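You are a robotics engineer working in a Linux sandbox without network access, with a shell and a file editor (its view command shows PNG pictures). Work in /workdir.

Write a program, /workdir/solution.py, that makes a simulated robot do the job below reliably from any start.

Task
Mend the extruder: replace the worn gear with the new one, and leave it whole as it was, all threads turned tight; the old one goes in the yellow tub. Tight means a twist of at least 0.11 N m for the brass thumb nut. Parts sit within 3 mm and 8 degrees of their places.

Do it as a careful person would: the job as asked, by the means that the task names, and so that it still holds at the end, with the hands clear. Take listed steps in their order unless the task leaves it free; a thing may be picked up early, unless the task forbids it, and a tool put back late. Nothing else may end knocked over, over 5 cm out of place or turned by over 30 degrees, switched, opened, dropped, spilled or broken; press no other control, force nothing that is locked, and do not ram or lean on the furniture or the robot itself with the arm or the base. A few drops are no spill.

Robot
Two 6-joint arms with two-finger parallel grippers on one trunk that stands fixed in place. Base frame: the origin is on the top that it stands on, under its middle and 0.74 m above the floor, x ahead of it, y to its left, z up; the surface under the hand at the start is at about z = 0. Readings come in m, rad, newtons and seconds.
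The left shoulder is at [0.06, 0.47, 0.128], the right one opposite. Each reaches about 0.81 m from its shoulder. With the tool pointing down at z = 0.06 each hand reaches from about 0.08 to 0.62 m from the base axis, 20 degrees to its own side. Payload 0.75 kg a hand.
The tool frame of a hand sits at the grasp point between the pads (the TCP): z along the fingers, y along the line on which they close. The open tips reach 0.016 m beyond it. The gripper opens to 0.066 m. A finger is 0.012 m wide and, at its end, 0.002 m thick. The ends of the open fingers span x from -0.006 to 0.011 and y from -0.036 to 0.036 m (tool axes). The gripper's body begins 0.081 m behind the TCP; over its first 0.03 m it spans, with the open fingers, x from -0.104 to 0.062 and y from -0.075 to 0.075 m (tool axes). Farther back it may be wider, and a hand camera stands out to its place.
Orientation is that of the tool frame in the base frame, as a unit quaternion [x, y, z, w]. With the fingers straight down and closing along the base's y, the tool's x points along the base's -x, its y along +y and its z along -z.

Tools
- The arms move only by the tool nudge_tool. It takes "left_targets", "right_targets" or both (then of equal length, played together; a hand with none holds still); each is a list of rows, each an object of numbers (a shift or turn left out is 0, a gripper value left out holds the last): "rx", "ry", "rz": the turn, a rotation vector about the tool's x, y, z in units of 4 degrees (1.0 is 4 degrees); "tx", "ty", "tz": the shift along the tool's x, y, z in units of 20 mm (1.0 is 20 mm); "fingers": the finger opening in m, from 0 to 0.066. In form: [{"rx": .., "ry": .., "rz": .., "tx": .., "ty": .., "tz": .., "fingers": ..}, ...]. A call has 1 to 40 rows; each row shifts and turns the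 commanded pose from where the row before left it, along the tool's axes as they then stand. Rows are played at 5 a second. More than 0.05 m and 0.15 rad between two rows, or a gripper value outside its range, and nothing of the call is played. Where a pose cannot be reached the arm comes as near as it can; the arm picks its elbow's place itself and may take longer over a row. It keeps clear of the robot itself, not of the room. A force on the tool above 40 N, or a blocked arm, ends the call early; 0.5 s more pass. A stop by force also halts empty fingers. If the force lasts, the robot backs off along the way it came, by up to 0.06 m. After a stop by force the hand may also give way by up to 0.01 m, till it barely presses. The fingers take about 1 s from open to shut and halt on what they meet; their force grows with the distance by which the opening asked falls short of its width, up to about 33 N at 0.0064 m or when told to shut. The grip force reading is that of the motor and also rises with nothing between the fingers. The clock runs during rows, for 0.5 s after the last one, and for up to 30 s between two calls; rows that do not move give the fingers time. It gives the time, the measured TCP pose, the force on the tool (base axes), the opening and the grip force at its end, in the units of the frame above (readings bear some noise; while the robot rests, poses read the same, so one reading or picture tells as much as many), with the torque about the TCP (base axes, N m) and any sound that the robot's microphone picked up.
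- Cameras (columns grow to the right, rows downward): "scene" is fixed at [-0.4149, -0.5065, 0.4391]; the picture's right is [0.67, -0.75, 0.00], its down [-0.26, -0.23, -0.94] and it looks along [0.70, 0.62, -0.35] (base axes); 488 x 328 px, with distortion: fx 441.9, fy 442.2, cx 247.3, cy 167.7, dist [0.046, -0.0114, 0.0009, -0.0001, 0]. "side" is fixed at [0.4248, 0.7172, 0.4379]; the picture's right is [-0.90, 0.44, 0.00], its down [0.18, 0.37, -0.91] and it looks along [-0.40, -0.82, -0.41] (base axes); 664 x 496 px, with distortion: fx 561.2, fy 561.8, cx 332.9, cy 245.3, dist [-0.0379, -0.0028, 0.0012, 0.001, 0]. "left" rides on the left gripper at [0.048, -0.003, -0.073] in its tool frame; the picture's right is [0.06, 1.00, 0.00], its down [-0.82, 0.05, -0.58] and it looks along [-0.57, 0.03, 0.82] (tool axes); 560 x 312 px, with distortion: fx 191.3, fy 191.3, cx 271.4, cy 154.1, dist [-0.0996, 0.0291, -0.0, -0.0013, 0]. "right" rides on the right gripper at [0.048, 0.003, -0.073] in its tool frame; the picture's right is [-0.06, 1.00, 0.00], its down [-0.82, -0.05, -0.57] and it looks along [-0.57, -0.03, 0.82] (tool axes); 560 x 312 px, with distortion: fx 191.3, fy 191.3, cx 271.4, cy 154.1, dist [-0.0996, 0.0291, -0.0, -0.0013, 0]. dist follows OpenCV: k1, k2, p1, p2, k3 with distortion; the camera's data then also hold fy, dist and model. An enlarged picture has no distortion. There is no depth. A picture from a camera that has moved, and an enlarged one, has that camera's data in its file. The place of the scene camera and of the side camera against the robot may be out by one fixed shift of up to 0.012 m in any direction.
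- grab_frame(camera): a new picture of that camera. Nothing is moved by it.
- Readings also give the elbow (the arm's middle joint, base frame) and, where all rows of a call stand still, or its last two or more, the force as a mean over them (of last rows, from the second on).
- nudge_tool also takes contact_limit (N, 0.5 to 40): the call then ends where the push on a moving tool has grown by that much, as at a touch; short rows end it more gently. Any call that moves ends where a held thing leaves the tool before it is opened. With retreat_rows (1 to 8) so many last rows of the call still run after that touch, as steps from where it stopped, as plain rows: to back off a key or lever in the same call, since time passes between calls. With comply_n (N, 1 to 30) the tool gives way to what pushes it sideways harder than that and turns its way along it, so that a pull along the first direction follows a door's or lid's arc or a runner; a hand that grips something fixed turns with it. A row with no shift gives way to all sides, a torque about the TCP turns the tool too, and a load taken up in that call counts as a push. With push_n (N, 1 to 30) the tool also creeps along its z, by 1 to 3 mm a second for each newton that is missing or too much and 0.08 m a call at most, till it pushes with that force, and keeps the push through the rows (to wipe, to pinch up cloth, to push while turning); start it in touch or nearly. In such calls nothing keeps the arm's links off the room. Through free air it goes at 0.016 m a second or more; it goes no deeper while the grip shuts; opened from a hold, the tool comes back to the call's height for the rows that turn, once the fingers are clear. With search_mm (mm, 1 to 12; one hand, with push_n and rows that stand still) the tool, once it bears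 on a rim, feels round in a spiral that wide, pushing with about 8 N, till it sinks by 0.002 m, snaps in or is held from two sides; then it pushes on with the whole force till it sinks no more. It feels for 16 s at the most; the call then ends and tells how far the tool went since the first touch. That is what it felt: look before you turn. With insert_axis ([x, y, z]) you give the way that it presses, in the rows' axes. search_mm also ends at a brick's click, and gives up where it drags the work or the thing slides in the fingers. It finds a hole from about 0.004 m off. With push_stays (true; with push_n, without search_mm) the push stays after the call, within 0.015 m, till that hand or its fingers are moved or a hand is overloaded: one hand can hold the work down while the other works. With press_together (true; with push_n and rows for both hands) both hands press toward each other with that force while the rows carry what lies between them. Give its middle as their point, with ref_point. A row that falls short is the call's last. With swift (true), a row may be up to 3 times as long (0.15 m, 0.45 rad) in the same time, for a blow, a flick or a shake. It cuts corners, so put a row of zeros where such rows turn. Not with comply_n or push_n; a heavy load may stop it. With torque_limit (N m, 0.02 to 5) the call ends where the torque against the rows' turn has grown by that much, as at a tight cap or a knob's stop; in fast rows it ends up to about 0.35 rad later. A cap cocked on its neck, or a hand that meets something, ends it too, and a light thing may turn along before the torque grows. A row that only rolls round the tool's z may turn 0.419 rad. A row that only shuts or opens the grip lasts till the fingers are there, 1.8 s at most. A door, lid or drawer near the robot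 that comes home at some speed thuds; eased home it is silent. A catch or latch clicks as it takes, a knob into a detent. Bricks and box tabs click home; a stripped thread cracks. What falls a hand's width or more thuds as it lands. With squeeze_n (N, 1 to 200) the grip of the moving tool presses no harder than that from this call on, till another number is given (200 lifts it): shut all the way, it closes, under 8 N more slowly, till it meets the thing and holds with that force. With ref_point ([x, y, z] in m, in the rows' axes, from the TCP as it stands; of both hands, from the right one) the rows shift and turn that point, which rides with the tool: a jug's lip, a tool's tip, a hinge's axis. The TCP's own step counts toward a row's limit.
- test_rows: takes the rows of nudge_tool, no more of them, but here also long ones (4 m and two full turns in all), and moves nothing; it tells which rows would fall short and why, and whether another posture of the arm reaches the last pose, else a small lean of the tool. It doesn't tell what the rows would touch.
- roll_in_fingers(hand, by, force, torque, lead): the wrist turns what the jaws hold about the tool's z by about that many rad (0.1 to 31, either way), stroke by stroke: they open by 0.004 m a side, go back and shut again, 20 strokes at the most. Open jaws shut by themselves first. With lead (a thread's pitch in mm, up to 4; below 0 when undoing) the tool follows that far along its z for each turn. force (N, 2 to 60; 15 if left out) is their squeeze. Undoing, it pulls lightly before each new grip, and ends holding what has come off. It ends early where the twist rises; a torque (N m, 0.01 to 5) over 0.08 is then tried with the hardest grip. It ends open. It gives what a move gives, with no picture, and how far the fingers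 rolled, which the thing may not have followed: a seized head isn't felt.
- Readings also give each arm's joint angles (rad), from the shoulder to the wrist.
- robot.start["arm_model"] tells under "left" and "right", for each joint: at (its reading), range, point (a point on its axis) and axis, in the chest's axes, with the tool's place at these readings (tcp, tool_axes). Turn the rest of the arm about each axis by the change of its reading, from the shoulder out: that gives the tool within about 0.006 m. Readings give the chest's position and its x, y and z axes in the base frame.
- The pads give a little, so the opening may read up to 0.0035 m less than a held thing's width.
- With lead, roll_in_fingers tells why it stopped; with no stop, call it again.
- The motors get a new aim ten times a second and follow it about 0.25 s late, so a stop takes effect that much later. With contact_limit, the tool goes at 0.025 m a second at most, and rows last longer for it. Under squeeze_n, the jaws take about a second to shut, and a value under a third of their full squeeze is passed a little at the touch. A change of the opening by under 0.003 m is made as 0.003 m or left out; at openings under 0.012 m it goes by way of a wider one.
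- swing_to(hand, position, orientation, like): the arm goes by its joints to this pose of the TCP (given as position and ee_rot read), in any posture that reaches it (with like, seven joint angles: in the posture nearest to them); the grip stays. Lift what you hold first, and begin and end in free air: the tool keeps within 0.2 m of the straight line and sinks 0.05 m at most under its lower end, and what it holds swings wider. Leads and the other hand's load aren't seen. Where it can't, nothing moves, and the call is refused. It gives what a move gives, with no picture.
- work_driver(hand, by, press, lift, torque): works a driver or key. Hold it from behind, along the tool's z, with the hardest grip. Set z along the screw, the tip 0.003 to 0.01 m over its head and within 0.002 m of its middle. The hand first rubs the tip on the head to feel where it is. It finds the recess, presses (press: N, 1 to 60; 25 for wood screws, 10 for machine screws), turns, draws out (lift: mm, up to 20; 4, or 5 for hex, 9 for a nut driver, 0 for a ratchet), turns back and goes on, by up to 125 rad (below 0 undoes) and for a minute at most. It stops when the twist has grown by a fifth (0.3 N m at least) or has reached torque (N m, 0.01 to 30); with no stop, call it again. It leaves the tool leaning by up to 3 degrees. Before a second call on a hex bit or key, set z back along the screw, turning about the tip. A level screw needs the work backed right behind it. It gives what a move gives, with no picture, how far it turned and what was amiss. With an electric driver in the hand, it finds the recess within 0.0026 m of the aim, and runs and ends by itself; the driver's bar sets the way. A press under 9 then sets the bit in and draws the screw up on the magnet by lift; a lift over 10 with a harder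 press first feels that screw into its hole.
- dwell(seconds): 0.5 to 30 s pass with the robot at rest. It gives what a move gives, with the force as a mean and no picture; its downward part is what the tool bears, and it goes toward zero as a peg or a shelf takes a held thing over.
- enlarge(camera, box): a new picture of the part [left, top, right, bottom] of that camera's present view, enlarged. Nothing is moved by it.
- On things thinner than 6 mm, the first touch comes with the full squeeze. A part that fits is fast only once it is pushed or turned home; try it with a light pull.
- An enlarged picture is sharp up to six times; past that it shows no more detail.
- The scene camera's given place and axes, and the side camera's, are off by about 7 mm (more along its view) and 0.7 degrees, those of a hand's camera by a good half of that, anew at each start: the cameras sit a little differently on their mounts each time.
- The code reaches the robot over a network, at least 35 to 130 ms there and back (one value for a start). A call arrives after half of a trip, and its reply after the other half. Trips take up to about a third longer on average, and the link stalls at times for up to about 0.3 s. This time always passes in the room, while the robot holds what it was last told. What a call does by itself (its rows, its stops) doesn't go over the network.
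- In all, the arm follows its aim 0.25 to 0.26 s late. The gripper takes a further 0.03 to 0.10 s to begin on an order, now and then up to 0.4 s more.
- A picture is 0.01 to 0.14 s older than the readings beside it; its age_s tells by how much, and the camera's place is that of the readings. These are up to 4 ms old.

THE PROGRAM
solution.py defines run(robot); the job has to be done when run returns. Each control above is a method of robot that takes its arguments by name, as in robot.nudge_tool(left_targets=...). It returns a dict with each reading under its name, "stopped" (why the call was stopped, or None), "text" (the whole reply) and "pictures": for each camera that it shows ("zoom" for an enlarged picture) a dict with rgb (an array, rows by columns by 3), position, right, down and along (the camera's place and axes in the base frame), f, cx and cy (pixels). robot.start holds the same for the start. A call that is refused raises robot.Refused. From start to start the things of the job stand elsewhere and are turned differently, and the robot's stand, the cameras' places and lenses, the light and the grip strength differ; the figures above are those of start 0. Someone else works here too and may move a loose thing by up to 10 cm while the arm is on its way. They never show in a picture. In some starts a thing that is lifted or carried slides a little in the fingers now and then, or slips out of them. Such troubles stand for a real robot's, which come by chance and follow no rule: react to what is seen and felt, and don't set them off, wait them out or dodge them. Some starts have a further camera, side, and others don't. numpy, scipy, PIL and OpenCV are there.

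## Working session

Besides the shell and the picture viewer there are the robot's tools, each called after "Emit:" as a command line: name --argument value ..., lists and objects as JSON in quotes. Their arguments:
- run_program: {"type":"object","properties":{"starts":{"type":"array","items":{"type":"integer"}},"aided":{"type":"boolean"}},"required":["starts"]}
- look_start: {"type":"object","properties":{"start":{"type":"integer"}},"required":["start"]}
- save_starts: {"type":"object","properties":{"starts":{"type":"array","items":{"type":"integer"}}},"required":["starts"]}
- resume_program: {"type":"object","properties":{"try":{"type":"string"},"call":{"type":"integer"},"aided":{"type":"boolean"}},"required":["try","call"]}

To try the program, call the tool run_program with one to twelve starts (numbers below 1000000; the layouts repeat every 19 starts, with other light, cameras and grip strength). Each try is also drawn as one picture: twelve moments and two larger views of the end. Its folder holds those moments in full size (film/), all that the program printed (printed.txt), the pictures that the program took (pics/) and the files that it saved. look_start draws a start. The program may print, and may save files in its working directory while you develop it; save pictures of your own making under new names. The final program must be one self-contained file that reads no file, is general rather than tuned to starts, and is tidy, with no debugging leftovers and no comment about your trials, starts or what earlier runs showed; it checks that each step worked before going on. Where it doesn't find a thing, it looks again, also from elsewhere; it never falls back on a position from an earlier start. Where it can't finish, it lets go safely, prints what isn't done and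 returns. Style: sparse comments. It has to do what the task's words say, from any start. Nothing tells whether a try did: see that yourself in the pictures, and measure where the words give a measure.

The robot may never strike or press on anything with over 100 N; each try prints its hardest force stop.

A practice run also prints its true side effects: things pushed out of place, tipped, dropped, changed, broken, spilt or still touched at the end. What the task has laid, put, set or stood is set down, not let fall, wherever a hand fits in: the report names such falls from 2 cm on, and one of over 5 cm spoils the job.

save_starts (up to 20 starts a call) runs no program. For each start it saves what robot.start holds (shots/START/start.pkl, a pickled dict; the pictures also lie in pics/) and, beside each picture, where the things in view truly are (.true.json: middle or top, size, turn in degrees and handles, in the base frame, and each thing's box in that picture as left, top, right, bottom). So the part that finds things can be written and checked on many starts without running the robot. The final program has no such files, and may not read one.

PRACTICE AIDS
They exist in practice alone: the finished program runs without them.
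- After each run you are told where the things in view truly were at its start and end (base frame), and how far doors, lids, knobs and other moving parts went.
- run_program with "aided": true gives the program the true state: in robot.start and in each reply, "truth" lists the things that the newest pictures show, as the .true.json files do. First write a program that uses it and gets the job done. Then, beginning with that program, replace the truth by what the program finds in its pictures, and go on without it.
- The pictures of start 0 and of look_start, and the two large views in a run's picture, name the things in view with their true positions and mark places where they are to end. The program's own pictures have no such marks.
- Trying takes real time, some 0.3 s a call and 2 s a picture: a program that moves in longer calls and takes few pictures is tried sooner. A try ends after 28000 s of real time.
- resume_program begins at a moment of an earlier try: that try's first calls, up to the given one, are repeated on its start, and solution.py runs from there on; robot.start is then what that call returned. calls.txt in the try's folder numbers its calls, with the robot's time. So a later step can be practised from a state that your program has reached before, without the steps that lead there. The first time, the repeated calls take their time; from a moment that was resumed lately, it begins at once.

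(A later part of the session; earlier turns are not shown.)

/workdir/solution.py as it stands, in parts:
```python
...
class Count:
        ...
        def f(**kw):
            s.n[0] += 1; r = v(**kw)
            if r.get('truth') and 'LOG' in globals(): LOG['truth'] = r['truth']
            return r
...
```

Emit:
run_program --starts '[160,162,148,149]' --aided true

```text
start 160: the program ran to its end; ended at 945 s after 698 calls; force stops 0; side effects: none; picture: runs/047_start160/film.png
truly, at the start (base frame, m): extruder motor middle [0.142, -0.092, 0.053], turned -136.0 degrees; idler lever middle [0.125, -0.097, 0.06], turned -136.0 degrees; aluminium spacer middle [0.142, -0.07, 0.06], turned -136.0 degrees; heat sink middle [0.142, -0.092, 0.076], turned -136.0 degrees; cooling fan middle [0.142, -0.092, 0.087], turned -136.0 degrees; fan guard middle [0.142, -0.092, 0.095], turned -136.0 degrees; new gear middle [0.123, 0.233, 0.012], turned -98.0 degrees; brass thumb nut middle [0.142, -0.07, 0.104], turned -136.0 degrees; brass thumb nut middle [0.141, -0.114, 0.104], turned -136.0 degrees; yellow tub top [0.14, -0.29, 0.004], turned -68.0 degrees; teal t-shirt middle [0.307, -0.602, 0.048], its own corners (two of the hem, then the upper outer ends) [[0.213, -0.611, 0.007], [0.317, -0.584, 0.006], [0.226, -0.732, 0.016], [0.238, -0.543, 0.005]], the middle of its top edge [0.417, -0.635, 0.009], 12% lying open; wash basket middle [0.315, -0.625, 0.043], turned -90.0 degrees; extruder leaflet middle [0.391, -0.143, 0.133], turned -100.0 degrees; yellow tub middle [0.14, -0.29, 0.015], turned -68.0 degrees; spare part dish middle [0.123, 0.233, 0.006], turned -98.0 degrees
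truly, at the end (base frame, m): extruder motor middle [0.141, -0.092, 0.053], turned -136.0 degrees; idler lever middle [0.124, -0.097, 0.06], turned -135.0 degrees; aluminium spacer middle [0.141, -0.07, 0.06], turned -135.0 degrees; heat sink middle [0.142, -0.091, 0.076], turned -136.0 degrees; cooling fan middle [0.141, -0.091, 0.087], turned -136.0 degrees; fan guard middle [0.142, -0.092, 0.095], turned -136.0 degrees; new gear middle [0.141, -0.092, 0.06], turned -91.0 degrees; brass thumb nut middle [0.142, -0.07, 0.104], turned 131.0 degrees; brass thumb nut middle [0.141, -0.114, 0.104], turned -132.0 degrees; worn gear middle [0.143, -0.288, 0.012], turned -150.0 degrees; yellow tub top [0.14, -0.29, 0.004], turned -68.0 degrees; yellow tub middle [0.14, -0.29, 0.015], turned -68.0 degrees; spare part dish middle [0.123, 0.233, 0.006], turned -98.0 degrees; teal t-shirt middle [0.307, -0.602, 0.048], its own corners (two of the hem, then the upper outer ends) [[0.213, -0.611, 0.007], [0.317, -0.584, 0.006], [0.226, -0.732, 0.016], [0.238, -0.543, 0.005]], the middle of its top edge [0.417, -0.635, 0.009], 12% lying open; wash basket middle [0.315, -0.625, 0.043], turned -90.0 degrees; extruder leaflet middle [0.391, -0.143, 0.133], turned -100.0 degrees
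 motor (array([141., -92.,  53.]), -136.0) -135.0
483 4 at [ -1.27  -0.41 109.96] true [ -1.2   -0.35 110.5 ] F [0.7 2.2 3.9] w18.8 motor (array([141., -92.,  53.]), -136.0) -135.0
484 4 at [  0.33   0.13 107.26] true [  0.91   0.39 107.5 ] F [0.4 0.9 4. ] w18.8 motor (array([141., -92.,  53.]), -136.0) -135.0
485 4 at [  1.52  -1.31 108.68] true [  2.35  -1.   108.5 ] F [1.6 0.9 3. ] w18.8 motor (array([141., -92.,  53.]), -136.0) -135.0
486 4 at [  0.6   -0.51 107.95] true [  1.63  -0.3  108.5 ] F [1.9 0.4 3.5] w18.8 motor (array([141., -92.,  53.]), -136.0) -135.0
487 3 at [ -0.4   -0.52 101.78] true [  0.22  -0.33 102.5 ] F [ 1.4 -0.6  9.3] w18.8 motor (array([141., -92.,  53.]), -136.0) -135.0
488 2 at [ -0.33  -0.74 101.78] true [  0.22  -0.33 102.5 ] F [ 1.3 -1.5 -0.4] w37.8 motor (array([141., -92.,  53.]), -136.0) -135.0
489 3 at [ -0.3   -0.88 120.51] true [  0.22  -0.33 102.5 ] F [-0.1 -1.2 -5.4] w37.8 motor (array([141., -92.,  53.]), -136.0) -135.0
PUT thumb nut right held [-1.25 -0.07 19.74] tilt 0.18631275412509266
592 11 at [ 89.24 -15.88 128.89] true [ 89.88 -15.78 130.5 ] F [-0.5 -0.3 -5.4] w18.8 motor (array([141., -92.,  53.]), -136.0) -135.0
593 5 at [ -0.03  -0.08 128.93] true [ -0.19  -1.09 129.5 ] F [ 3.5 12.1  1.7] w18.8 motor (array([141., -92.,  53.]), -136.0) -135.0
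595 2 at [  0.58   0.12 115.58] true [  1.22  -1.06 116.5 ] F [1.6 1.1 3.2] w18.8 motor (array([141., -92.,  53.]), -136.0) -135.0
598 4 at [  1.31   0.44 110.45] true [  1.92  -0.34 111.5 ] F [0.7 2.  3.7] w18.8 motor (array([141., -92.,  53.]), -136.0) -135.0
599 4 at [  0.26   1.91 110.36] true [  0.48   1.04 111.5 ] F [1.8 1.1 3.3] w18.8 motor (array([141., -92.,  53.]), -136.0) -135.0
600 4 at [  0.83   0.87 110.06] true [  1.2    0.35 111.5 ] F [1.4 1.4 3.3] w18.8 motor (array([141., -92.,  53.]), -136.0) -135.0
601 4 at [ -0.49   0.57 110.92] true [  0.5   -0.37 112.5 ] F [1.9 0.  3.1] w18.8 motor (array([141., -92.,  53.]), -136.0) -135.0
602 4 at [ -0.23   0.44 110.44] true [  0.5   -0.37 111.5 ] F [1.  1.6 3.7] w18.8 motor (array([141., -92.,  53.]), -136.0) -135.0
603 4 at [ -0.5    0.46 101.05] true [  0.5   -0.37 102.5 ] F [0.5 3.5 8.7] w18.8 motor (array([141., -92.,  53.]), -136.0) -135.0
604 2 at [ -1.21   0.82 101.21] true [  0.5   -0.37 102.5 ] F [-1.2 -0.8 -2.1] w37.8 motor (array([141., -92.,  53.]), -136.0) -135.0
605 3 at [ -0.39   1.09 123.23] true [  0.5   -0.37 102.5 ] F [ 0.1 -1.  -5.6] w37.8 motor (array([141., -92.,  53.]), -136.0) -135.0

start 162: the program ran to its end; ended at 820 s after 614 calls; force stops 0; side effects: none; picture: runs/047_start162/film.png
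truly, at the start (base frame, m): extruder motor middle [0.206, 0.101, 0.053], turned -94.0 degrees; idler lever middle [0.198, 0.086, 0.06], turned -94.0 degrees; aluminium spacer middle [0.192, 0.118, 0.06], turned -94.0 degrees; heat sink middle [0.207, 0.101, 0.076], turned -94.0 degrees; cooling fan middle [0.207, 0.101, 0.087], turned -94.0 degrees; fan guard middle [0.207, 0.101, 0.095], turned -94.0 degrees; new gear middle [0.333, 0.263, 0.012], turned -105.0 degrees; brass thumb nut middle [0.192, 0.118, 0.104], turned -94.0 degrees; brass thumb nut middle [0.221, 0.085, 0.104], turned -94.0 degrees; worn gear middle [0.207, 0.101, 0.06], turned -94.0 degrees; yellow tub top [0.256, -0.229, 0.004], turned -51.0 degrees; spare part dish middle [0.333, 0.263, 0.006], turned -105.0 degrees; extruder leaflet middle [0.509, -0.059, 0.133], turned -96.0 degrees; yellow tub middle [0.256, -0.229, 0.015], turned -51.0 degrees
truly, at the end (base frame, m): extruder motor middle [0.207, 0.101, 0.053], turned -94.0 degrees; idler lever middle [0.199, 0.086, 0.06], turned -94.0 degrees; aluminium spacer middle [0.193, 0.118, 0.06], turned -94.0 degrees; heat sink middle [0.207, 0.101, 0.076], turned -94.0 degrees; cooling fan middle [0.207, 0.101, 0.087], turned -94.0 degrees; fan guard middle [0.207, 0.101, 0.095], turned -94.0 degrees; new gear middle [0.207, 0.101, 0.06], turned -136.0 degrees; brass thumb nut middle [0.192, 0.118, 0.104], turned -176.0 degrees; brass thumb nut middle [0.221, 0.085, 0.104], turned 160.0 degrees; worn gear middle [0.261, -0.224, 0.012], turned -159.0 degrees; yellow tub top [0.257, -0.228, 0.004], turned -51.0 degrees; yellow tub middle [0.257, -0.228, 0.015], turned -51.0 degrees; spare part dish middle [0.333, 0.263, 0.006], turned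 -105.0 degrees; teal t-shirt middle [0.407, -0.552, 0.048], its own corners (two of the hem, then the upper outer ends) [[0.313, -0.561, 0.007], [0.417, -0.534, 0.006], [0.326, -0.682, 0.016], [0.338, -0.493, 0.005]], the middle of its top edge [0.517, -0.585, 0.009], 12% lying open; wash basket middle [0.415, -0.575, 0.043], turned -90.0 degrees
89 2 at [ 0.22  0.98 91.81] true [ 0.  0. 92.] F [-1.3  4.4 -3. ] w58.4 motor (array([207., 101.,  53.]), -94.0) -94.0
390 3 at [ -0.83   0.33 113.02] true [ 0.  0. 92.] F [ 0.9  0.  -5.9] w58.4 motor (array([207., 101.,  53.]), -94.0) -94.0
PUT thumb nut left held [ 0.33  0.08 21.43] tilt 0.09033710493218439
406 11 at [ -8.23 -86.34 128.13] true [ -8.52 -85.42 129.5 ] F [ 0.5 -0.4 -6.1] w18.5 motor (array([207., 101.,  53.]), -94.0) -94.0
407 7 at [ -0.     0.12 127.25] true [  0.45   1.42 127.5 ] F [  5.9 -10.9   1.2] w18.5 motor (array([207., 101.,  53.]), -94.0) -94.0
409 2 at [  0.04   0.9  115.23] true [  0.45   1.42 116.5 ] F [ 0.8 -1.4  3.4] w18.5 motor (array([207., 101.,  53.]), -94.0) -94.0
412 4 at [  0.03  -0.26 110.95] true [  0.52   0.42 111.5 ] F [ 1.6 -1.1  4.3] w18.5 motor (array([207., 101.,  53.]), -94.0) -94.0
413 4 at [  0.15  -0.17 109.52] true [  0.52   0.42 109.5 ] F [ 2.1 -0.4  4.3] w18.5 motor (array([207., 101.,  53.]), -94.0) -94.0
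414 4 at [  0.25  -0.04 101.61] true [  0.52   0.42 102.5 ] F [ 3.  -4.1  9.2] w18.5 motor (array([207., 101.,  53.]), -94.0) -94.0
415 2 at [  0.71  -0.4  101.75] true [  0.52   0.42 102.5 ] F [-0.9  4.6 -3. ] w37.4 motor (array([207., 101.,  53.]), -94.0) -94.0
416 3 at [  0.62  -0.39 124.55] true [  0.52   0.42 102.5 ] F [ 0.5 -0.6 -5.4] w37.4 motor (array([207., 101.,  53.]), -94.0) -94.0
PUT thumb nut left held [-0.32  0.11 21.35] tilt 0.17186319909286235
519 11 at [-121.02  -26.77  127.54] true [-119.9   -27.81  128.5 ] F [ 0.4 -1.1 -4.8] w18.9 motor (array([207., 101.,  53.]), -94.0) -94.0
520 6 at [  0.66  -0.15 130.72] true [  1.48  -0.28 131.5 ] F [ 2.6 -9.6  1.7] w18.9 motor (array([207., 101.,  53.]), -94.0) -94.0
522 2 at [  1.46   0.13 116.59] true [  2.41   0.79 117.5 ] F [ 1.5 -0.2  3.9] w18.9 motor (array([207., 101.,  53.]), -94.0) -94.0
525 4 at [  0.74  -1.33 110.57] true [  1.55  -1.28 111.5 ] F [ 1.5 -0.2  4.4] w18.9 motor (array([207., 101.,  53.]), -94.0) -94.0
526 4 at [  0.41  -0.31 107.95] true [  0.48  -0.35 108.5 ] F [1.9 0.  4. ] w18.9 motor (array([207., 101.,  53.]), -94.0) -94.0
527 3 at [ -0.01   0.16 101.25] true [  0.41   0.65 102.5 ] F [-0.2 -2.5 10.6] w18.9 motor (array([207., 101.,  53.]), -94.0) -94.0
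528 2 at [ -0.27   0.62 101.31] true [  0.41   0.65 102.5 ] F [-2.3  2.  -2.3] w37.8 motor (array([207., 101.,  53.]), -94.0) -94.0
529 3 at [ -0.93  -0.1  123.13] true [  0.41   0.65 102.5 ] F [ 0.3 -0.1 -5.6] w37.8 motor (array([207., 101.,  53.]), -94.0) -94.0

start 148: the program ran to its end; ended at 937 s after 674 calls; force stops 0; side effects: none; picture: runs/047_start148/film.png
truly, at the start (base frame, m): extruder motor middle [0.208, 0.029, 0.053], turned -141.0 degrees; idler lever middle [0.191, 0.025, 0.06], turned -141.0 degrees; aluminium spacer middle [0.21, 0.05, 0.06], turned -141.0 degrees; heat sink middle [0.208, 0.029, 0.076], turned -141.0 degrees; cooling fan middle [0.208, 0.029, 0.087], turned -141.0 degrees; fan guard middle [0.208, 0.029, 0.095], turned -141.0 degrees; new gear middle [0.228, 0.2, 0.012], turned -85.0 degrees; brass thumb nut middle [0.21, 0.05, 0.104], turned -141.0 degrees; brass thumb nut middle [0.205, 0.007, 0.104], turned -141.0 degrees; worn gear middle [0.208, 0.029, 0.06], turned -141.0 degrees; yellow tub top [0.234, -0.229, 0.004], turned -78.0 degrees; extruder leaflet middle [0.494, -0.062, 0.133], turned -101.0 degrees; spare part dish middle [0.228, 0.2, 0.006], turned -85.0 degrees; yellow tub middle [0.234, -0.229, 0.015], turned -78.0 degrees
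truly, at the end (base frame, m): extruder motor middle [0.208, 0.029, 0.053], turned -141.0 degrees; idler lever middle [0.191, 0.024, 0.06], turned -141.0 degrees; aluminium spacer middle [0.21, 0.05, 0.06], turned -141.0 degrees; heat sink middle [0.207, 0.028, 0.076], turned -141.0 degrees; cooling fan middle [0.208, 0.028, 0.087], turned -141.0 degrees; fan guard middle [0.208, 0.028, 0.095], turned -141.0 degrees; new gear middle [0.208, 0.029, 0.06], turned -139.0 degrees; brass thumb nut middle [0.21, 0.05, 0.104], turned 179.0 degrees; brass thumb nut middle [0.205, 0.007, 0.104], turned 82.0 degrees; worn gear middle [0.238, -0.226, 0.012], turned -160.0 degrees; yellow tub top [0.235, -0.227, 0.004], turned -78.0 degrees; yellow tub middle [0.235, -0.227, 0.015], turned -78.0 degrees; spare part dish middle [0.228, 0.2, 0.006], turned -85.0 degrees; teal t-shirt middle [0.407, -0.552, 0.048], its own corners (two of the hem, then the upper outer ends) [[0.313, -0.561, 0.007], [0.417, -0.534, 0.006], [0.326, -0.682, 0.016], [0.338, -0.493, 0.005]], the middle of its top edge [0.517, -0.585, 0.009], 12% lying open; wash basket middle [0.415, -0.575, 0.043], turned -90.0 degrees
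4] tilt 0.3148508818564667
411 10 at [-18.39 120.4  130.42] true [-16.83 120.17 129.5 ] F [ 0.2 -1.2 -5.1] w18.8 motor (array([208.,  29.,  53.]), -141.0) -141.0
412 12 at [ -0.2    2.04 126.37] true [ -0.82   1.7  125.5 ] F [-5.2 12.  -3.4] w18.8 motor (array([208.,  29.,  53.]), -141.0) -141.0
414 2 at [  1.57   0.07 111.71] true [  0.88  -0.97 111.5 ] F [-0.7  2.3  2. ] w18.8 motor (array([208.,  29.,  53.]), -141.0) -141.0
417 4 at [  0.5    0.79 108.58] true [ -0.68   0.29 108.5 ] F [ 0.8 -1.2  3.9] w18.8 motor (array([208.,  29.,  53.]), -141.0) -141.0
418 4 at [  0.83   0.3  108.74] true [  0.1   -0.34 108.5 ] F [1.1 0.  3.3] w18.8 motor (array([208.,  29.,  53.]), -141.0) -141.0
419 4 at [  0.64  -0.51 107.56] true [ -0.53  -1.12 107.5 ] F [-0.3  2.8  1.5] w18.8 motor (array([208.,  29.,  53.]), -141.0) -141.0
420 4 at [ -0.52  -0.94 107.67] true [ -1.16  -1.89 107.5 ] F [0.  0.8 2.8] w18.8 motor (array([208.,  29.,  53.]), -141.0) -141.0
421 4 at [ -0.43   0.44 108.6 ] true [ -1.31  -0.49 108.5 ] F [ 0.6 -0.8  2.7] w18.8 motor (array([208.,  29.,  53.]), -141.0) -141.0
422 3 at [  0.1    0.51 101.91] true [ -0.68   0.29 102.5 ] F [ 2.2 -7.3 11. ] w18.8 motor (array([208.,  29.,  53.]), -141.0) -141.0
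423 2 at [  0.51   0.33 101.93] true [ -0.68   0.29 102.5 ] F [ 1.4 -1.7 -0.1] w37.8 motor (array([208.,  29.,  53.]), -141.0) -141.0
424 3 at [  0.77   0.43 121.24] true [ -0.68   0.29 102.5 ] F [ 1.1 -1.3 -6.1] w37.8 motor (array([208.,  29.,  53.]), -141.0) -141.0
PUT thumb nut left held [-0.43  0.04 21.66] tilt 0.30659094627236516
572 10 at [-33.54 129.7  131.28] true [-31.5 130.  131.5] F [-0.2 -1.6 -5.4] w18.9 motor (array([208.,  28.,  53.]), -141.0) -141.0
573 11 at [ -2.44   0.54 128.8 ] true [ -1.51   0.19 128.5 ] F [-5.4  9.9 -2. ] w18.9 motor (array([208.,  28.,  53.]), -141.0) -141.0
575 2 at [  0.58   1.25 111.99] true [  0.53   1.12 111.5 ] F [-0.3 -1.   2.6] w18.9 motor (array([208.,  28.,  53.]), -141.0) -141.0
578 4 at [  0.14   0.38 108.49] true [ -0.1    0.34 108.5 ] F [1.4 0.  2.7] w18.9 motor (array([208.,  28.,  53.]), -141.0) -141.0
579 3 at [  0.1    1.02 101.97] true [ -0.73  -0.44 102.5 ] F [ 1.4 -3.  10.1] w18.9 motor (array([208.,  29.,  53.]), -141.0) -141.0
580 2 at [  0.13   0.38 101.81] true [ -0.73  -0.44 102.5 ] F [ 2.7 -6.5  2.7] w38.0 motor (array([208.,  29.,  53.]), -141.0) -141.0
581 3 at [  0.96   0.16 120.64] true [ -0.73  -0.44 102.5 ] F [ 0.7 -0.9 -5.1] w38.0 motor (array([208.,  29.,  53.]), -141.0) -141.0

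start 149: the program ran to its end; ended at 856 s after 622 calls; force stops 0; side effects: none; picture: runs/047_start149/film.png
truly, at the start (base frame, m): extruder motor middle [0.262, 0.004, 0.053], turned -96.0 degrees; idler lever middle [0.253, -0.01, 0.06], turned -96.0 degrees; aluminium spacer middle [0.248, 0.021, 0.06], turned -96.0 degrees; heat sink middle [0.262, 0.004, 0.076], turned -96.0 degrees; cooling fan middle [0.262, 0.004, 0.087], turned -96.0 degrees; fan guard middle [0.262, 0.004, 0.095], turned -96.0 degrees; new gear middle [0.224, 0.326, 0.012], turned -127.0 degrees; brass thumb nut middle [0.248, 0.021, 0.104], turned -96.0 degrees; brass thumb nut middle [0.275, -0.013, 0.104], turned -96.0 degrees; worn gear middle [0.262, 0.004, 0.06], turned -96.0 degrees; yellow tub top [0.168, -0.173, 0.004], turned -71.0 degrees; extruder leaflet middle [0.449, 0.023, 0.133], turned -92.0 degrees; yellow tub middle [0.168, -0.173, 0.015], turned -71.0 degrees; spare part dish middle [0.224, 0.326, 0.006], turned -127.0 degrees; teal t-shirt middle [0.357, -0.502, 0.048], its own corners (two of the hem, then the upper outer ends) [[0.263, -0.511, 0.007], [0.367, -0.484, 0.006], [0.276, -0.632, 0.016], [0.288, -0.443, 0.005]], the middle of its top edge [0.467, -0.535, 0.009], 12% lying open
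truly, at the end (base frame, m): extruder motor middle [0.262, 0.005, 0.053], turned -95.0 degrees; idler lever middle [0.254, -0.01, 0.06], turned -95.0 degrees; aluminium spacer middle [0.248, 0.022, 0.06], turned -95.0 degrees; heat sink middle [0.262, 0.006, 0.076], turned -95.0 degrees; cooling fan middle [0.263, 0.005, 0.087], turned -95.0 degrees; fan guard middle [0.263, 0.005, 0.095], turned -95.0 degrees; new gear middle [0.262, 0.005, 0.06], turned -150.0 degrees; brass thumb nut middle [0.248, 0.022, 0.104], turned 171.0 degrees; brass thumb nut middle [0.276, -0.012, 0.104], turned 174.0 degrees; worn gear middle [0.17, -0.172, 0.012], turned -146.0 degrees; yellow tub top [0.168, -0.173, 0.004], turned -71.0 degrees; spare part dish middle [0.224, 0.326, 0.006], turned -127.0 degrees; teal t-shirt middle [0.357, -0.502, 0.048], its own corners (two of the hem, then the upper outer ends) [[0.263, -0.511, 0.007], [0.367, -0.484, 0.006], [0.276, -0.632, 0.016], [0.288, -0.443, 0.005]], the middle of its top edge [0.467, -0.535, 0.009], 12% lying open; wash basket middle [0.365, -0.525, 0.043], turned -90.0 degrees; yellow tub middle [0.168, -0.173, 0.015], turned -71.0 degrees
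.6] w18.5 motor (array([262.,   5.,  53.]), -96.0) -96.0
410 8 at [  2.62  -2.93 129.32] true [  2.36  -2.97 130.5 ] F [-6.6 14.9 -4.9] w18.5 motor (array([262.,   5.,  53.]), -96.0) -96.0
412 2 at [  1.82  -1.54 113.12] true [  2.25  -1.98 113.5 ] F [ 2.1 -1.3  2.4] w18.5 motor (array([262.,   5.,  53.]), -96.0) -96.0
415 4 at [  1.88  -1.09 108.98] true [  1.16  -1.09 109.5 ] F [0.4 1.1 1.5] w18.5 motor (array([262.,   5.,  53.]), -96.0) -96.0
416 4 at [  0.34  -1.09 109.78] true [  0.16  -1.19 110.5 ] F [ 1.7 -0.9  3. ] w18.5 motor (array([262.,   5.,  53.]), -96.0) -96.0
417 4 at [  0.77  -1.2  110.  ] true [  0.27  -2.19 111.5 ] F [ 2.  -1.   3.2] w18.5 motor (array([262.,   5.,  53.]), -96.0) -96.0
418 4 at [  0.17  -1.06 109.17] true [  0.16  -1.19 110.5 ] F [ 1.1 -1.   3.7] w18.5 motor (array([262.,   5.,  53.]), -96.0) -96.0
419 4 at [  0.03   0.37 109.79] true [  0.06  -0.2  110.5 ] F [ 1.3 -0.9  3.4] w18.5 motor (array([262.,   5.,  53.]), -96.0) -96.0
420 4 at [ -0.27   0.86 101.11] true [ -1.04   0.69 102.5 ] F [ 3.3 -9.8  9.9] w18.5 motor (array([262.,   5.,  53.]), -96.0) -96.0
421 2 at [  0.66   1.18 100.93] true [ -1.04   0.69 102.5 ] F [-3.   6.9 -2.5] w37.6 motor (array([262.,   5.,  53.]), -96.0) -96.0
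422 3 at [  0.29   0.94 122.81] true [ -1.04   0.69 102.5 ] F [-4.9 11.  -4.1] w37.6 motor (array([262.,   5.,  53.]), -96.0) -96.0
PUT thumb nut left held [-1.03  0.15 20.57] tilt 0.19703873464980504
521 10 at [ 46.75  87.74 130.24] true [ 49.85  86.58 130.5 ] F [ 0.  -0.7 -4.5] w18.5 motor (array([263.,   5.,  53.]), -95.0) -95.0
522 4 at [  3.52  -4.05 127.7 ] true [  4.64  -4.7  127.5 ] F [-5.1 11.3 -3.2] w18.5 motor (array([263.,   5.,  53.]), -95.0) -95.0
524 2 at [  1.18  -0.63 112.3 ] true [  2.29  -0.89 113.5 ] F [ 0.6 -0.9  3.5] w18.5 motor (array([263.,   5.,  53.]), -95.0) -95.0
527 4 at [  2.04  -1.45 106.25] true [  2.29  -0.89 106.5 ] F [ 1.4 -0.4  3.7] w18.5 motor (array([263.,   5.,  53.]), -95.0) -95.0
528 4 at [ -0.2    0.05 108.42] true [  0.22  -0.07 108.5 ] F [ 1.  -1.2  2.9] w18.5 motor (array([263.,   5.,  53.]), -95.0) -95.0
529 3 at [  0.18   0.3  102.03] true [  0.22  -0.07 102.5 ] F [ 2.7 -6.  10. ] w18.5 motor (array([262.,   5.,  53.]), -95.0) -95.0
530 2 at [  0.41   0.26 102.15] true [  0.22  -0.07 102.5 ] F [-2.6  5.4 -1. ] w37.6 motor (array([262.,   5.,  53.]), -95.0) -95.0
531 3 at [ -0.44  -0.05 120.7 ] true [  0.22  -0.07 102.5 ] F [ 0.5 -0.1 -6. ] w37.6 motor (array([262.,   5.,  53.]), -95.0) -95.0
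```

```bash
cd /workdir && cat src/*.py > solution.py && cat > dev/cm.py <<'E'
import sys,glob
run,lo,hi=sys.argv[1],int(sys.argv[2]),int(sys.argv[3])
pics=sorted(int(f.split('/')[-1].split('_')[0]) for f in glob.glob(f'/workdir/runs/{run}/pics/*zoom.png'))
k=0; out=[]; last=0
for l in open(f'/workdir/runs/{run}/calls.txt'):
    n,t,_,name=l.split()[:4]
    if name=='enlarge': out.append((pics[k],f'[{n} pic{pics[k]}]')); k+=1
    else: out.append((pics[min(k,len(pics)-1)],f'{n}({float(t)-last:.1f})'))
    last=float(t)
print(' '.join(s for p,s in out if lo<=p<=hi))
E
python3 dev/cm.py 046_start162 455 483; python3 dev/cm.py 046_start160 505 551; grep -c . runs/047_*/printed.txt; grep -h -A14 "^PUT" runs/047_start160/printed.txt | cut -c1-150 | head -70
```

```text
405(1.4) 406(1.4) 407(1.3) 408(1.4) [409 pic455] 410(2.9) 411(2.0) [412 pic459] 413(1.1) [414 pic461] [415 pic462] 416(1.6) 417(1.4) 418(1.3) 419(1.2) 420(0.7) [421 pic468] 422(1.1) [423 pic470] [424 pic471] 425(1.4) 426(1.4) 427(1.3) 428(1.4) 429(1.3) 430(1.2) 431(1.1) [432 pic479] [433 pic480] 434(1.0) 435(0.8) [436 pic483]
451(1.4) 452(1.4) 453(1.3) 454(1.4) 455(1.4) 456(1.3) [457 pic505] 458(2.7) 459(2.1) [460 pic508] 461(1.1) [462 pic510] [463 pic511] 464(1.4) 465(1.3) 466(1.5) 467(1.4) 468(1.3) 469(1.2) 470(0.9) [471 pic519] 472(1.1) [473 pic521] [474 pic522] 475(1.5) 476(1.1) 477(0.8) [478 pic526] 479(1.1) [480 pic528] [481 pic529] 482(1.5) 483(1.1) 484(0.8) [485 pic533] 486(1.9) [487 pic536] [488 pic537] 489(1.9) [490 pic539] [491 pic540] 492(2.6) [493 pic542] 494(1.1) [495 pic544] [496 pic545] 497(1.4) 498(1.2) 499(1.3) 500(1.2) [501 pic550] [502 pic551]
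runs/047_start148/printed.txt:66
runs/047_start149/printed.txt:68
runs/047_start160/printed.txt:77
runs/047_start162/printed.txt:57
PUT new gear right held [ 2.09 -0.05 24.19] tilt 0.11317600136780381
346 11 at [ 78.73  75.92 122.84] true [ 78.57  77.04 124.  ] F [ 0.5 -1.1 -5.9] w11.2 motor (array([141., -92.,  53.]), -136.0) -136.0
347 6 at [ -0.95   2.09 127.21] true [ -0.74   2.11 128.  ] F [ 1.  10.5  1.6] w11.2 motor (array([141., -92.,  53.]), -136.0) -136.0
349 6 at [-0.05 -1.39 77.33] true [ 0.74 -2.11 78.  ] F [-0.3  2.8  3.4] w11.2 motor (array([141., -92.,  53.]), -136.0) -136.0
352 4 at [-0.9   1.13 69.84] true [-0.72  0.69 71.  ] F [1.5 1.4 2.9] w11.2 motor (array([141., -92.,  53.]), -136.0) -136.0
353 4 at [-0.09  1.13 69.76] true [ 0.69  0.72 71.  ] F [0.7 2.5 4.3] w11.2 motor (array([141., -92.,  53.]), -136.0) -136.0
354 4 at [-0.85  0.94 69.76] true [ 0.  0. 71.] F [1.6 1.8 3.3] w11.2 motor (array([141., -92.,  53.]), -136.0) -136.0
355 4 at [ 1.35 -0.48 68.84] true [ 2.13 -0.67 70.  ] F [2.5 1.6 4.6] w11.2 motor (array([141., -92.,  53.]), -136.0) -136.0
356 4 at [-0.7  -1.49 68.98] true [ 0.02 -1.41 70.  ] F [1.4 1.  2.8] w11.2 motor (array([141., -92.,  53.]), -136.0) -136.0
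357 4 at [-0.04 -1.31 69.86] true [ 0.02 -1.41 71.  ] F [1.  1.3 3.1] w11.2 motor (array([141., -92.,  53.]), -136.0) -136.0
358 4 at [-0.68 -0.05 69.75] true [ 0.  0. 71.] F [1.1 1.9 4.3] w11.2 motor (array([141., -92.,  53.]), -136.0) -136.0
359 4 at [-0.23 -0.33 61.65] true [ 0.72 -0.69 63.  ] F [-0.4  1.2  4.2] w11.2 motor (array([141., -92.,  53.]), -136.0) -136.0
360 4 at [-0.39  0.01 50.82] true [ 0.72 -0.69 52.  ] F [0.3 2.1 7.1] w11.2 motor (array([141., -92.,  53.]), -136.0) -136.0
361 2 at [-1.72 -1.65 51.23] true [ 0.72 -0.69 52.  ] F [-1.5 -5.8 -2.2] w24.2 motor (array([141., -92.,  53.]), -136.0) -135.0
362 3 at [-0.14 -0.72 73.46] true [ 0.72 -0.69 52.  ] F [-1.2 -1.3 -6.3] w24.2 motor (array([141., -92.,  53.]), -136.0) -135.0
PUT heat sink right held [ 3.93 -0.05 18.09] tilt 0.20001991448170608
378 11 at [ 88.38 152.18 132.37] true [ 87.85 152.88 134.  ] F [ -2.2 -21.8  -6. ] w41.5 motor (array([141., -92.,  53.]), -136.0) -135.0
379 10 at [ -0.63  -1.98 135.4 ] true [ -0.67  -2.13 136.  ] F [1.3 9.9 1.9] w41.5 motor (array([141., -92.,  53.]), -136.0) -135.0
381 3 at [ -0.39  -1.25 115.16] true [ -0.67  -2.13 115.  ] F [1.  1.2 3.4] w41.5 motor (array([141., -92.,  53.]), -136.0) -135.0
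384 4 at [  0.57  -0.39 110.48] true [  0.72  -0.69 111.  ] F [1.6 1.2 3.4] w41.5 motor (array([141., -92.,  53.]), -136.0) -135.0
385 4 at [ -1.62  -0.7  109.49] true [ -1.39  -1.44 109.  ] F [1.2 1.7 4. ] w41.5 motor (array([141., -92.,  53.]), -136.0) -135.0
386 4 at [ -0.92  -0.24 108.58] true [ -0.69  -0.72 108.  ] F [1.7 0.3 4.1] w41.5 motor (array([141., -92.,  53.]), -136.0) -135.0
387 4 at [ -0.41  -0.8  109.98] true [  0.02  -1.41 110.  ] F [1.9 2.1 2.6] w41.5 motor (array([141., -92.,  53.]), -136.0) -135.0
388 4 at [ -1.34  -0.3  107.49] true [ -0.69  -0.72 107.  ] F [0.9 2.3 3.1] w41.5 motor (array([141., -92.,  53.]), -136.0) -135.0
389 4 at [  0.61   0.58 108.86] true [  1.41   0.02 109.  ] F [1.8 1.8 4.5] w41.5 motor (array([141., -92.,  53.]), -136.0) -135.0
390 4 at [ -0.8   -1.07 107.67] true [  0.02  -1.41 108.  ] F [0.7 0.8 3.8] w41.5 motor (array([141., -92.,  53.]), -136.0) -135.0
391 4 at [ -0.56   0.15 107.66] true [  0.   0. 108.] F [2.8 2.  3.6] w41.5 motor (array([141., -92.,  53.]), -136.0) -135.0
392 3 at [-0.14  0.4  99.64] true [  0.   0. 100.] F [-0.2  2.   4.2] w41.5 motor (array([141., -92.,  53.]), -136.0) -135.0
394 11 at [ 0.32  0.47 69.85] true [ 0.72 -0.69 70.  ] F [0.1 1.2 9.4] w41.5 motor (array([141., -92.,  53.]), -136.0) -135.0
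396 2 at [ 0.36  1.14 69.89] true [ 0.72 -0.69 70.  ] F [-0.5  1.2 -0.1] w58.5 motor (array([141., -92.,  53.]), -136.0) -135.0
--
PUT fan right held [ 1.7  -0.04 18.33] tilt 0.4507556394702044
413 11 at [ -19.5  -107.39  132.75] true [ -17.92 -107.81  133.  ] F [-0.1 -0.4 -5. ] w41.5 motor (array([141., -92.,  53.]), -136.0) -135.0
414 9 at [ -2.28  -0.6  128.13] true [ -0.69  -0.72 128.  ] F [ -1.4 -10.1  -4.1] w41.5 motor (array([141., -92.,  53.]), -136.0) -135.0
416 2 at [  0.8   -0.62 112.07] true [  0.72  -0.69 111.  ] F [1.7 0.5 3.7] w41.5 motor (array([141., -92.,  53.]), -136.0) -135.0
419 4 at [  1.44  -0.17 109.47] true [  1.41   0.02 109.  ] F [1.6 2.3 3.7] w41.5 motor (array([141., -92.,  53.]), -136.0) -135.0
420 4 at [ -0.12   0.08 109.94] true [  0.   0. 110.] F [1.6 0.8 3.4] w41.5 motor (array([141., -92.,  53.]), -136.0) -135.0
421 4 at [  0.75   0.12 104.44] true [  1.41   0.02 105.  ] F [ 0.5  3.  13.5] w41.5 motor (array([141., -92.,  53.]), -136.0) -135.0
423 3 at [ 0.15  0.54 97.63] true [ 0.  0. 98.] F [1.7 1.5 4. ] w41.5 motor (array([141., -92.,  53.]), -136.0) -135.0
425 6 at [ 0.45  0.24 82.07] true [ 1.41  0.02 82.  ] F [0.6 2.7 7.8] w41.5 motor (array([141., -92.,  53.]), -136.0) -135.0
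427 2 at [-0.01  0.13 82.48] true [ 0.72 -0.69 82.  ] F [-0.3 -0.6 -2.5] w58.5 motor (array([141., -92.,  53.]), -136.0) -135.0
428 3 at [  1.33   0.82 103.51] true [ 0.72 -0.69 82.  ] F [ 0.2 -1.6 -5.9] w58.5 motor (array([141., -92.,  53.]), -136.0) -135.0
PUT guard right held [ 2.36 -0.03 17.82] tilt 0.727960759584919
445 11 at [130.2   44.58 135.36] true [131.46  45.43 136.  ] F [-2.6 -6.  -5.3] w41.5 motor (array([141., -92.,  53.]), -136.0) -135.0
446 11 at [  0.37   0.16 135.61] true [  1.41   0.02 135.  ] F [ 3.5 10.   1.8] w41.5 motor (array([141., -92.,  53.]), -136.0) -135.0
448 3 at [ -1.54   0.76 115.56] true [  0.   0. 115.] F [0.  1.7 3.3] w41.5 motor (array([141., -92.,  53.]), -136.0) -135.0
451 4 at [ -0.18   1.28 110.2 ] true [  0.69   0.72 110.  ] F [1.6 1.  4.2] w41.5 motor (array([141., -92.,  53.]), -136.0) -135.0
452 4 at [ -0.3    1.11 109.21] true [  0.69   0.72 109.  ] F [1.5 1.2 4.5] w41.5 motor (array([141., -92.,  53.]), -136.0) -135.0
453 4 at [  0.62   0.4  108.48] true [  1.41   0.02 109.  ] F [1.4 1.5 4.3] w41.5 motor (array([141., -92.,  53.]), -136.0) -135.0
454 3 at [ -0.41  -0.18 100.68] true [  0.72  -0.69 101.  ] F [-0.2  1.4  4. ] w41.5 motor (array([141., -92.,  53.]), -136.0) -135.0
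456 4 at [-0.15 -0.3  91.65] true [ 0.72 -0.69 92.  ] F [0.7 1.5 6.8] w41.5 motor (array([141., -92.,  53.]), -136.0) -135.0
458 2 at [-0.45  0.18 91.53] true [ 0.72 -0.69 92.  ] F [-0.3  1.5 -1.8] w58.5 motor (array([141., -92.,  53.]), -136.0) -135.0
459 3 at [ -0.69   0.03 110.68] true [ 0.72 -0.69 92.  ] F [-0.5 -1.  -5.4] w58.5 motor (array([141., -92.,  53.]), -136.0) -135.0
PUT thumb nut right held [ 0.1  -0.11 21.74] tilt 0.34915753656577425
476 10 at [-98.91   2.63 128.74] true [-98.09   0.08 128.5 ] F [ 0.1 -0.6 -4.8] w18.8 motor (array([141., -92.,  53.]), -136.0) -135.0
477 8 at [ -1.68  -0.16 127.85] true [ -0.48  -1.04 127.5 ] F [-2.4 -9.  -4.6] w18.8 motor (array([141., -92.,  53.]), -136.0) -135.0
479 2 at [ -1.03   0.94 113.09] true [  0.22  -0.33 113.5 ] F [-0.1  1.4  3.4] w18.8 motor (array([141., -92.,  53.]), -136.0) -135.0
482 4 at [ -0.89  -1.49 107.39] true [ -0.48  -1.04 107.5 ] F [0.8 1.  2.3] w18.8 motor (array([141., -92.,  53.]), -136.0) -135.0
483 4 at [ -1.27  -0.41 109.96] true [ -1.2   -0.35 110.5 ] F [0.7 2.2 3.9] w18.8 motor (array([141., -92.,  53.]), -136.0) -135.0
484 4 at [  0.33   0.13 107.26] true [  0.91   0.39 107.5 ] F [0.4 0.9 4. ] w18.8 motor (array([141., -92.,  53.]), -136.0) -135.0
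485 4 at [  1.52  -1.31 108.68] true [  2.35  -1.   108.5 ] F [1.6 0.9 3. ] w18.8 motor (array([141., -92.,  53.]), -136.0) -135.0
486 4 at [  0.6   -0.51 107.95] true [  1.63  -0.3  108.5 ] F [1.9 0.4 3.5] w18.8 motor (array([141., -92.,  53.]), -136.0) -135.0
487 3 at [ -0.4   -0.52 101.78] true [  0.22  -0.33 102.5 ] F [ 1.4 -0.6  9.3] w18.8 motor (array([141., -92.,  53.]), -136.0) -135.0
488 2 at [ -0.33  -0.74 101.78] true [  0.22  -0.33 102.5 ] F [ 1.3 -1.5 -0.4] w37.8 motor (array([141., -92.,  53.]), -136.0) -135.0
489 3 at [ -0.3   -0.88 120.51] true [  0.22  -0.33 102.5 ] F [-0.1 -1.2 -5.4] w37.8 motor (array([141., -92.,  53.]), -136.0) -135.0
PUT thumb nut right held [-1.25 -0.07 19.74] tilt 0.18631275412509266
592 11 at [ 89.24 -15.88 128.89] true [ 89.88 -15.78 130.5 ] F [-0.5 -0.3 -5.4] w18.8 motor (array([141., -92.,  53.]), -136.0) -135.0
593 5 at [ -0.03  -0.08 128.93] true [ -0.19  -1.09 129.5 ] F [ 3.5 12.1  1.7] w18.8 motor (array([141., -92.,  53.]), -136.0) -135.0
595 2 at [  0.58   0.12 115.58] true [  1.22  -1.06 116.5 ] F [1.6 1.1 3.2] w18.8 motor (array([141., -92.,  53.]), -136.0) -135.0
598 4 at [  1.31   0.44 110.45] true [  1.92  -0.34 111.5 ] F [0.7 2.  3.7] w18.8 motor (array([141., -92.,  53.]), -136.0) -135.0
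```

```bash
cd /workdir && cat > solution.py <<'E'
import numpy as np
def run(robot):
    s = robot.start
    side = min(("left", "right"), key=lambda k: s[k + "_width"])
    def show(tag, r):
        T = {}
        for t in r.get('truth') or ():
            if 'centre' in t and t['name'] in ('extruder motor', 'brass thumb nut', 'fan guard', 'idler lever'):
                T.setdefault(t['name'][-5:], []).append((np.round(1000 * np.array(t['centre'])).astype(int).tolist(), t['yaw']))
        print(tag, np.round(1000 * np.array(r[side + '_position']), 1), r[side + '_force'], r[side + '_width'], T)
    show('start', s)
    print(s['text'][:300])
    show('frame', robot.enlarge(camera=side, box=[200, 60, 360, 200]))
    for k in range(14):
        show(k, robot.nudge_tool(**{side + '_targets': [{'tz': -0.125}]}))
        if k in (3, 6, 9): robot.enlarge(camera=side, box=[200, 60, 360, 200])
E
```

```text
(no output)
```

Emit:
resume_program --try "046_start162" --call 419 --aided true

```text
start 162: the program crashed; ended at 575 s after 1 calls; force stops 0; side effects: ex nut1 is still touched; picture: runs/048_start162/film.png
truly, at the start (base frame, m): extruder motor middle [0.206, 0.101, 0.053], turned -94.0 degrees; idler lever middle [0.198, 0.086, 0.06], turned -94.0 degrees; aluminium spacer middle [0.192, 0.118, 0.06], turned -94.0 degrees; heat sink middle [0.207, 0.101, 0.076], turned -94.0 degrees; cooling fan middle [0.207, 0.101, 0.087], turned -94.0 degrees; fan guard middle [0.207, 0.101, 0.095], turned -94.0 degrees; new gear middle [0.333, 0.263, 0.012], turned -105.0 degrees; brass thumb nut middle [0.192, 0.118, 0.104], turned -94.0 degrees; brass thumb nut middle [0.221, 0.085, 0.104], turned -94.0 degrees; worn gear middle [0.207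, 0.101, 0.06], turned -94.0 degrees; yellow tub top [0.256, -0.229, 0.004], turned -51.0 degrees; spare part dish middle [0.333, 0.263, 0.006], turned -105.0 degrees; extruder leaflet middle [0.509, -0.059, 0.133], turned -96.0 degrees; yellow tub middle [0.256, -0.229, 0.015], turned -51.0 degrees
truly, at the end (base frame, m): extruder motor middle [0.207, 0.101, 0.053], turned -94.0 degrees; idler lever middle [0.198, 0.086, 0.06], turned -94.0 degrees; aluminium spacer middle [0.192, 0.118, 0.06], turned -94.0 degrees; heat sink middle [0.206, 0.101, 0.076], turned -94.0 degrees; cooling fan middle [0.206, 0.101, 0.087], turned -94.0 degrees; fan guard middle [0.206, 0.101, 0.095], turned -94.0 degrees; new gear middle [0.207, 0.101, 0.06], turned -139.0 degrees; brass thumb nut middle [0.229, -0.004, 0.007], turned -118.0 degrees; brass thumb nut middle [0.221, 0.085, 0.11], turned -142.0 degrees; worn gear middle [0.258, -0.226, 0.012], turned -161.0 degrees; yellow tub top [0.257, -0.228, 0.004], turned -51.0 degrees; spare part dish middle [0.333, 0.263, 0.006], turned -105.0 degrees; extruder leaflet middle [0.509, -0.059, 0.133], turned -96.0 degrees; yellow tub middle [0.257, -0.228, 0.015], turned -51.0 degrees; teal t-shirt middle [0.407, -0.552, 0.048], its own corners (two of the hem, then the upper outer ends) [[0.313, -0.561, 0.007], [0.417, -0.534, 0.006], [0.326, -0.682, 0.016], [0.338, -0.493, 0.005]], the middle of its top edge [0.517, -0.585, 0.009], 12% lying open; wash basket middle [0.415, -0.575, 0.043], turned -90.0 degrees
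start [216.3  83.5 126.4] [1.0, -1.0, 7.7] 0.0189 {'motor': [([207, 101, 53], -94.0)], 'lever': [([198, 86, 60], -94.0)], 'guard': [([206, 101, 95], -94.0)], 'b nut': [([229, -4, 7], -118.0), ([220, 84, 111], -142.0)]}
time: 574.5
left_position: [0.2163, 0.0835, 0.1264]
left_ee_rot: [0.741, 0.671, -0.024, -0.001]
left_force: [1.0, -1.0, 7.7]
left_wrist_torque: [0.15, 0.12, -0.12]
left_width: 0.0189
left_gripper_force: 32.6
left_joint angles: [1.164, 0.227, 0.0, 1.62, 0.047, 1.283, -0.52]
left_elbow: [0.1101, 0.355
Traceback (most recent call last):
  File "solution.py", line 13, in run
    show('frame', robot.enlarge(camera=side, box=[200, 60, 360, 200]))
    ~~~~^^^^^^^^^^^^^^^^^^^^^^^^^^^^^^^^^^^^^^^^^^^^^^^^^^^^^^^^^^^^^^
  File "solution.py", line 10, in show
    print(tag, np.round(1000 * np.array(r[side + '_position']), 1), r[side + '_force'], r[side + '_width'], T)
                                        ~^^^^^^^^^^^^^^^^^^^^
KeyError: 'left_position'
```

Emit:
resume_program --try "046_start160" --call 483 --aided true

```text
start 160: the program crashed; ended at 650 s after 1 calls; force stops 0; side effects: ex nut1 is still touched; picture: runs/049_start160/film.png
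truly, at the start (base frame, m): extruder motor middle [0.142, -0.092, 0.053], turned -136.0 degrees; idler lever middle [0.125, -0.097, 0.06], turned -136.0 degrees; aluminium spacer middle [0.142, -0.07, 0.06], turned -136.0 degrees; heat sink middle [0.142, -0.092, 0.076], turned -136.0 degrees; cooling fan middle [0.142, -0.092, 0.087], turned -136.0 degrees; fan guard middle [0.142, -0.092, 0.095], turned -136.0 degrees; new gear middle [0.123, 0.233, 0.012], turned -98.0 degrees; brass thumb nut middle [0.142, -0.07, 0.104], turned -136.0 degrees; brass thumb nut middle [0.141, -0.114, 0.104], turned -136.0 degrees; yellow tub top [0.14, -0.29, 0.004], turned -68.0 degrees; teal t-shirt middle [0.307, -0.602, 0.048], its own corners (two of the hem, then the upper outer ends) [[0.213, -0.611, 0.007], [0.317, -0.584, 0.006], [0.226, -0.732, 0.016], [0.238, -0.543, 0.005]], the middle of its top edge [0.417, -0.635, 0.009], 12% lying open; wash basket middle [0.315, -0.625, 0.043], turned -90.0 degrees; extruder leaflet middle [0.391, -0.143, 0.133], turned -100.0 degrees; yellow tub middle [0.14, -0.29, 0.015], turned -68.0 degrees; spare part dish middle [0.123, 0.233, 0.006], turned -98.0 degrees
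truly, at the end (base frame, m): extruder motor middle [0.142, -0.092, 0.053], turned -136.0 degrees; idler lever middle [0.125, -0.097, 0.06], turned -136.0 degrees; aluminium spacer middle [0.142, -0.07, 0.06], turned -136.0 degrees; heat sink middle [0.142, -0.092, 0.076], turned -136.0 degrees; cooling fan middle [0.142, -0.091, 0.087], turned -136.0 degrees; fan guard middle [0.142, -0.092, 0.095], turned -136.0 degrees; new gear middle [0.142, -0.092, 0.06], turned -106.0 degrees; brass thumb nut middle [0.217, -0.014, 0.007], turned -163.0 degrees; brass thumb nut middle [0.142, -0.113, 0.111], turned -100.0 degrees; worn gear middle [0.14, -0.288, 0.012], turned -149.0 degrees; yellow tub top [0.14, -0.289, 0.004], turned -68.0 degrees; yellow tub middle [0.14, -0.289, 0.015], turned -68.0 degrees; extruder leaflet middle [0.391, -0.143, 0.133], turned -100.0 degrees; spare part dish middle [0.123, 0.233, 0.006], turned -98.0 degrees
start [ 142.  -117.5  127.9] [0.3, 3.3, 12.9] 0.0187 {'motor': [([142, -92, 53], -136.0)], 'lever': [([125, -97, 60], -136.0)], 'guard': [([142, -92, 95], -136.0)], 'b nut': [([217, -14, 7], -163.0), ([142, -113, 111], -100.0)]}
time: 649.7
left_position: [0.1963, 0.4046, 0.2839]
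left_ee_rot: [0.707, 0.707, 0.017, -0.009]
left_force: [0.3, -0.6, -0.4]
left_wrist_torque: [-0.03, 0.03, -0.01]
left_width: 0.0242
left_gripper_force: 0.1
left_joint angles: [0.497, -0.658, 0.0, 1.953, -0.04, 1.854, -1.086]
left_elbow: [-0.06, 0.5
Traceback (most recent call last):
  File "solution.py", line 13, in run
    show('frame', robot.enlarge(camera=side, box=[200, 60, 360, 200]))
    ~~~~^^^^^^^^^^^^^^^^^^^^^^^^^^^^^^^^^^^^^^^^^^^^^^^^^^^^^^^^^^^^^^
  File "solution.py", line 10, in show
    print(tag, np.round(1000 * np.array(r[side + '_position']), 1), r[side + '_force'], r[side + '_width'], T)
                                        ~^^^^^^^^^^^^^^^^^^^^
KeyError: 'right_position'
```

```bash
cd /workdir && cp solution.py dev/y2.py && cat src/*.py > solution.py; for d in $(ls -td runs/* | head -2); do echo $d; cut -c1-230 $d/printed.txt; done
```

```text
runs/049_start160
start [ 142.  -117.5  127.9] [0.3, 3.3, 12.9] 0.0187 {'motor': [([142, -92, 53], -136.0)], 'lever': [([125, -97, 60], -136.0)], 'guard': [([142, -92, 95], -136.0)], 'b nut': [([217, -14, 7], -163.0), ([142, -113, 111], -100.0)]}
time: 649.7
left_position: [0.1963, 0.4046, 0.2839]
left_ee_rot: [0.707, 0.707, 0.017, -0.009]
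left_force: [0.3, -0.6, -0.4]
left_wrist_torque: [-0.03, 0.03, -0.01]
left_width: 0.0242
left_gripper_force: 0.1
left_joint angles: [0.497, -0.658, 0.0, 1.953, -0.04, 1.854, -1.086]
left_elbow: [-0.06, 0.5
Traceback (most recent call last):
  File "solution.py", line 13, in run
    show('frame', robot.enlarge(camera=side, box=[200, 60, 360, 200]))
    ~~~~^^^^^^^^^^^^^^^^^^^^^^^^^^^^^^^^^^^^^^^^^^^^^^^^^^^^^^^^^^^^^^
  File "solution.py", line 10, in show
    print(tag, np.round(1000 * np.array(r[side + '_position']), 1), r[side + '_force'], r[side + '_width'], T)
                                        ~^^^^^^^^^^^^^^^^^^^^
KeyError: 'right_position'
runs/048_start162
start [216.3  83.5 126.4] [1.0, -1.0, 7.7] 0.0189 {'motor': [([207, 101, 53], -94.0)], 'lever': [([198, 86, 60], -94.0)], 'guard': [([206, 101, 95], -94.0)], 'b nut': [([229, -4, 7], -118.0), ([220, 84, 111], -142.0)]}
time: 574.5
left_position: [0.2163, 0.0835, 0.1264]
left_ee_rot: [0.741, 0.671, -0.024, -0.001]
left_force: [1.0, -1.0, 7.7]
left_wrist_torque: [0.15, 0.12, -0.12]
left_width: 0.0189
left_gripper_force: 32.6
left_joint angles: [1.164, 0.227, 0.0, 1.62, 0.047, 1.283, -0.52]
left_elbow: [0.1101, 0.355
Traceback (most recent call last):
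  File "solution.py", line 13, in run
    show('frame', robot.enlarge(camera=side, box=[200, 60, 360, 200]))
    ~~~~^^^^^^^^^^^^^^^^^^^^^^^^^^^^^^^^^^^^^^^^^^^^^^^^^^^^^^^^^^^^^^
  File "solution.py", line 10, in show
    print(tag, np.round(1000 * np.array(r[side + '_position']), 1), r[side + '_force'], r[side + '_width'], T)
                                        ~^^^^^^^^^^^^^^^^^^^^
KeyError: 'left_position'
```

```bash
cd /workdir && cat > dev/y2.py <<'E'
import numpy as np
def run(robot):
    s = robot.start
    side = max(("left", "right"), key=lambda k: s[k + "_gripper_force"])
    def show(tag, r):
        T = {}
        for t in r.get('truth') or ():
            if 'centre' in t and t['name'] in ('extruder motor', 'brass thumb nut', 'idler lever') and t['centre'][2] > .02:
                T.setdefault(t['name'][-5:], []).append((np.round(1000 * np.array(t['centre'])).astype(int).tolist(), t['yaw']))
        print(tag, np.round(1000 * np.array(r[side + '_position']), 1), r[side + '_force'], r[side + '_width'], *T.values())
    show('start', s)
    for k in range(12):
        show(k, robot.nudge_tool(**{side + '_targets': [{'tz': -0.125}]}))
E
cp dev/y2.py solution.py
```

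```text
(no output)
```

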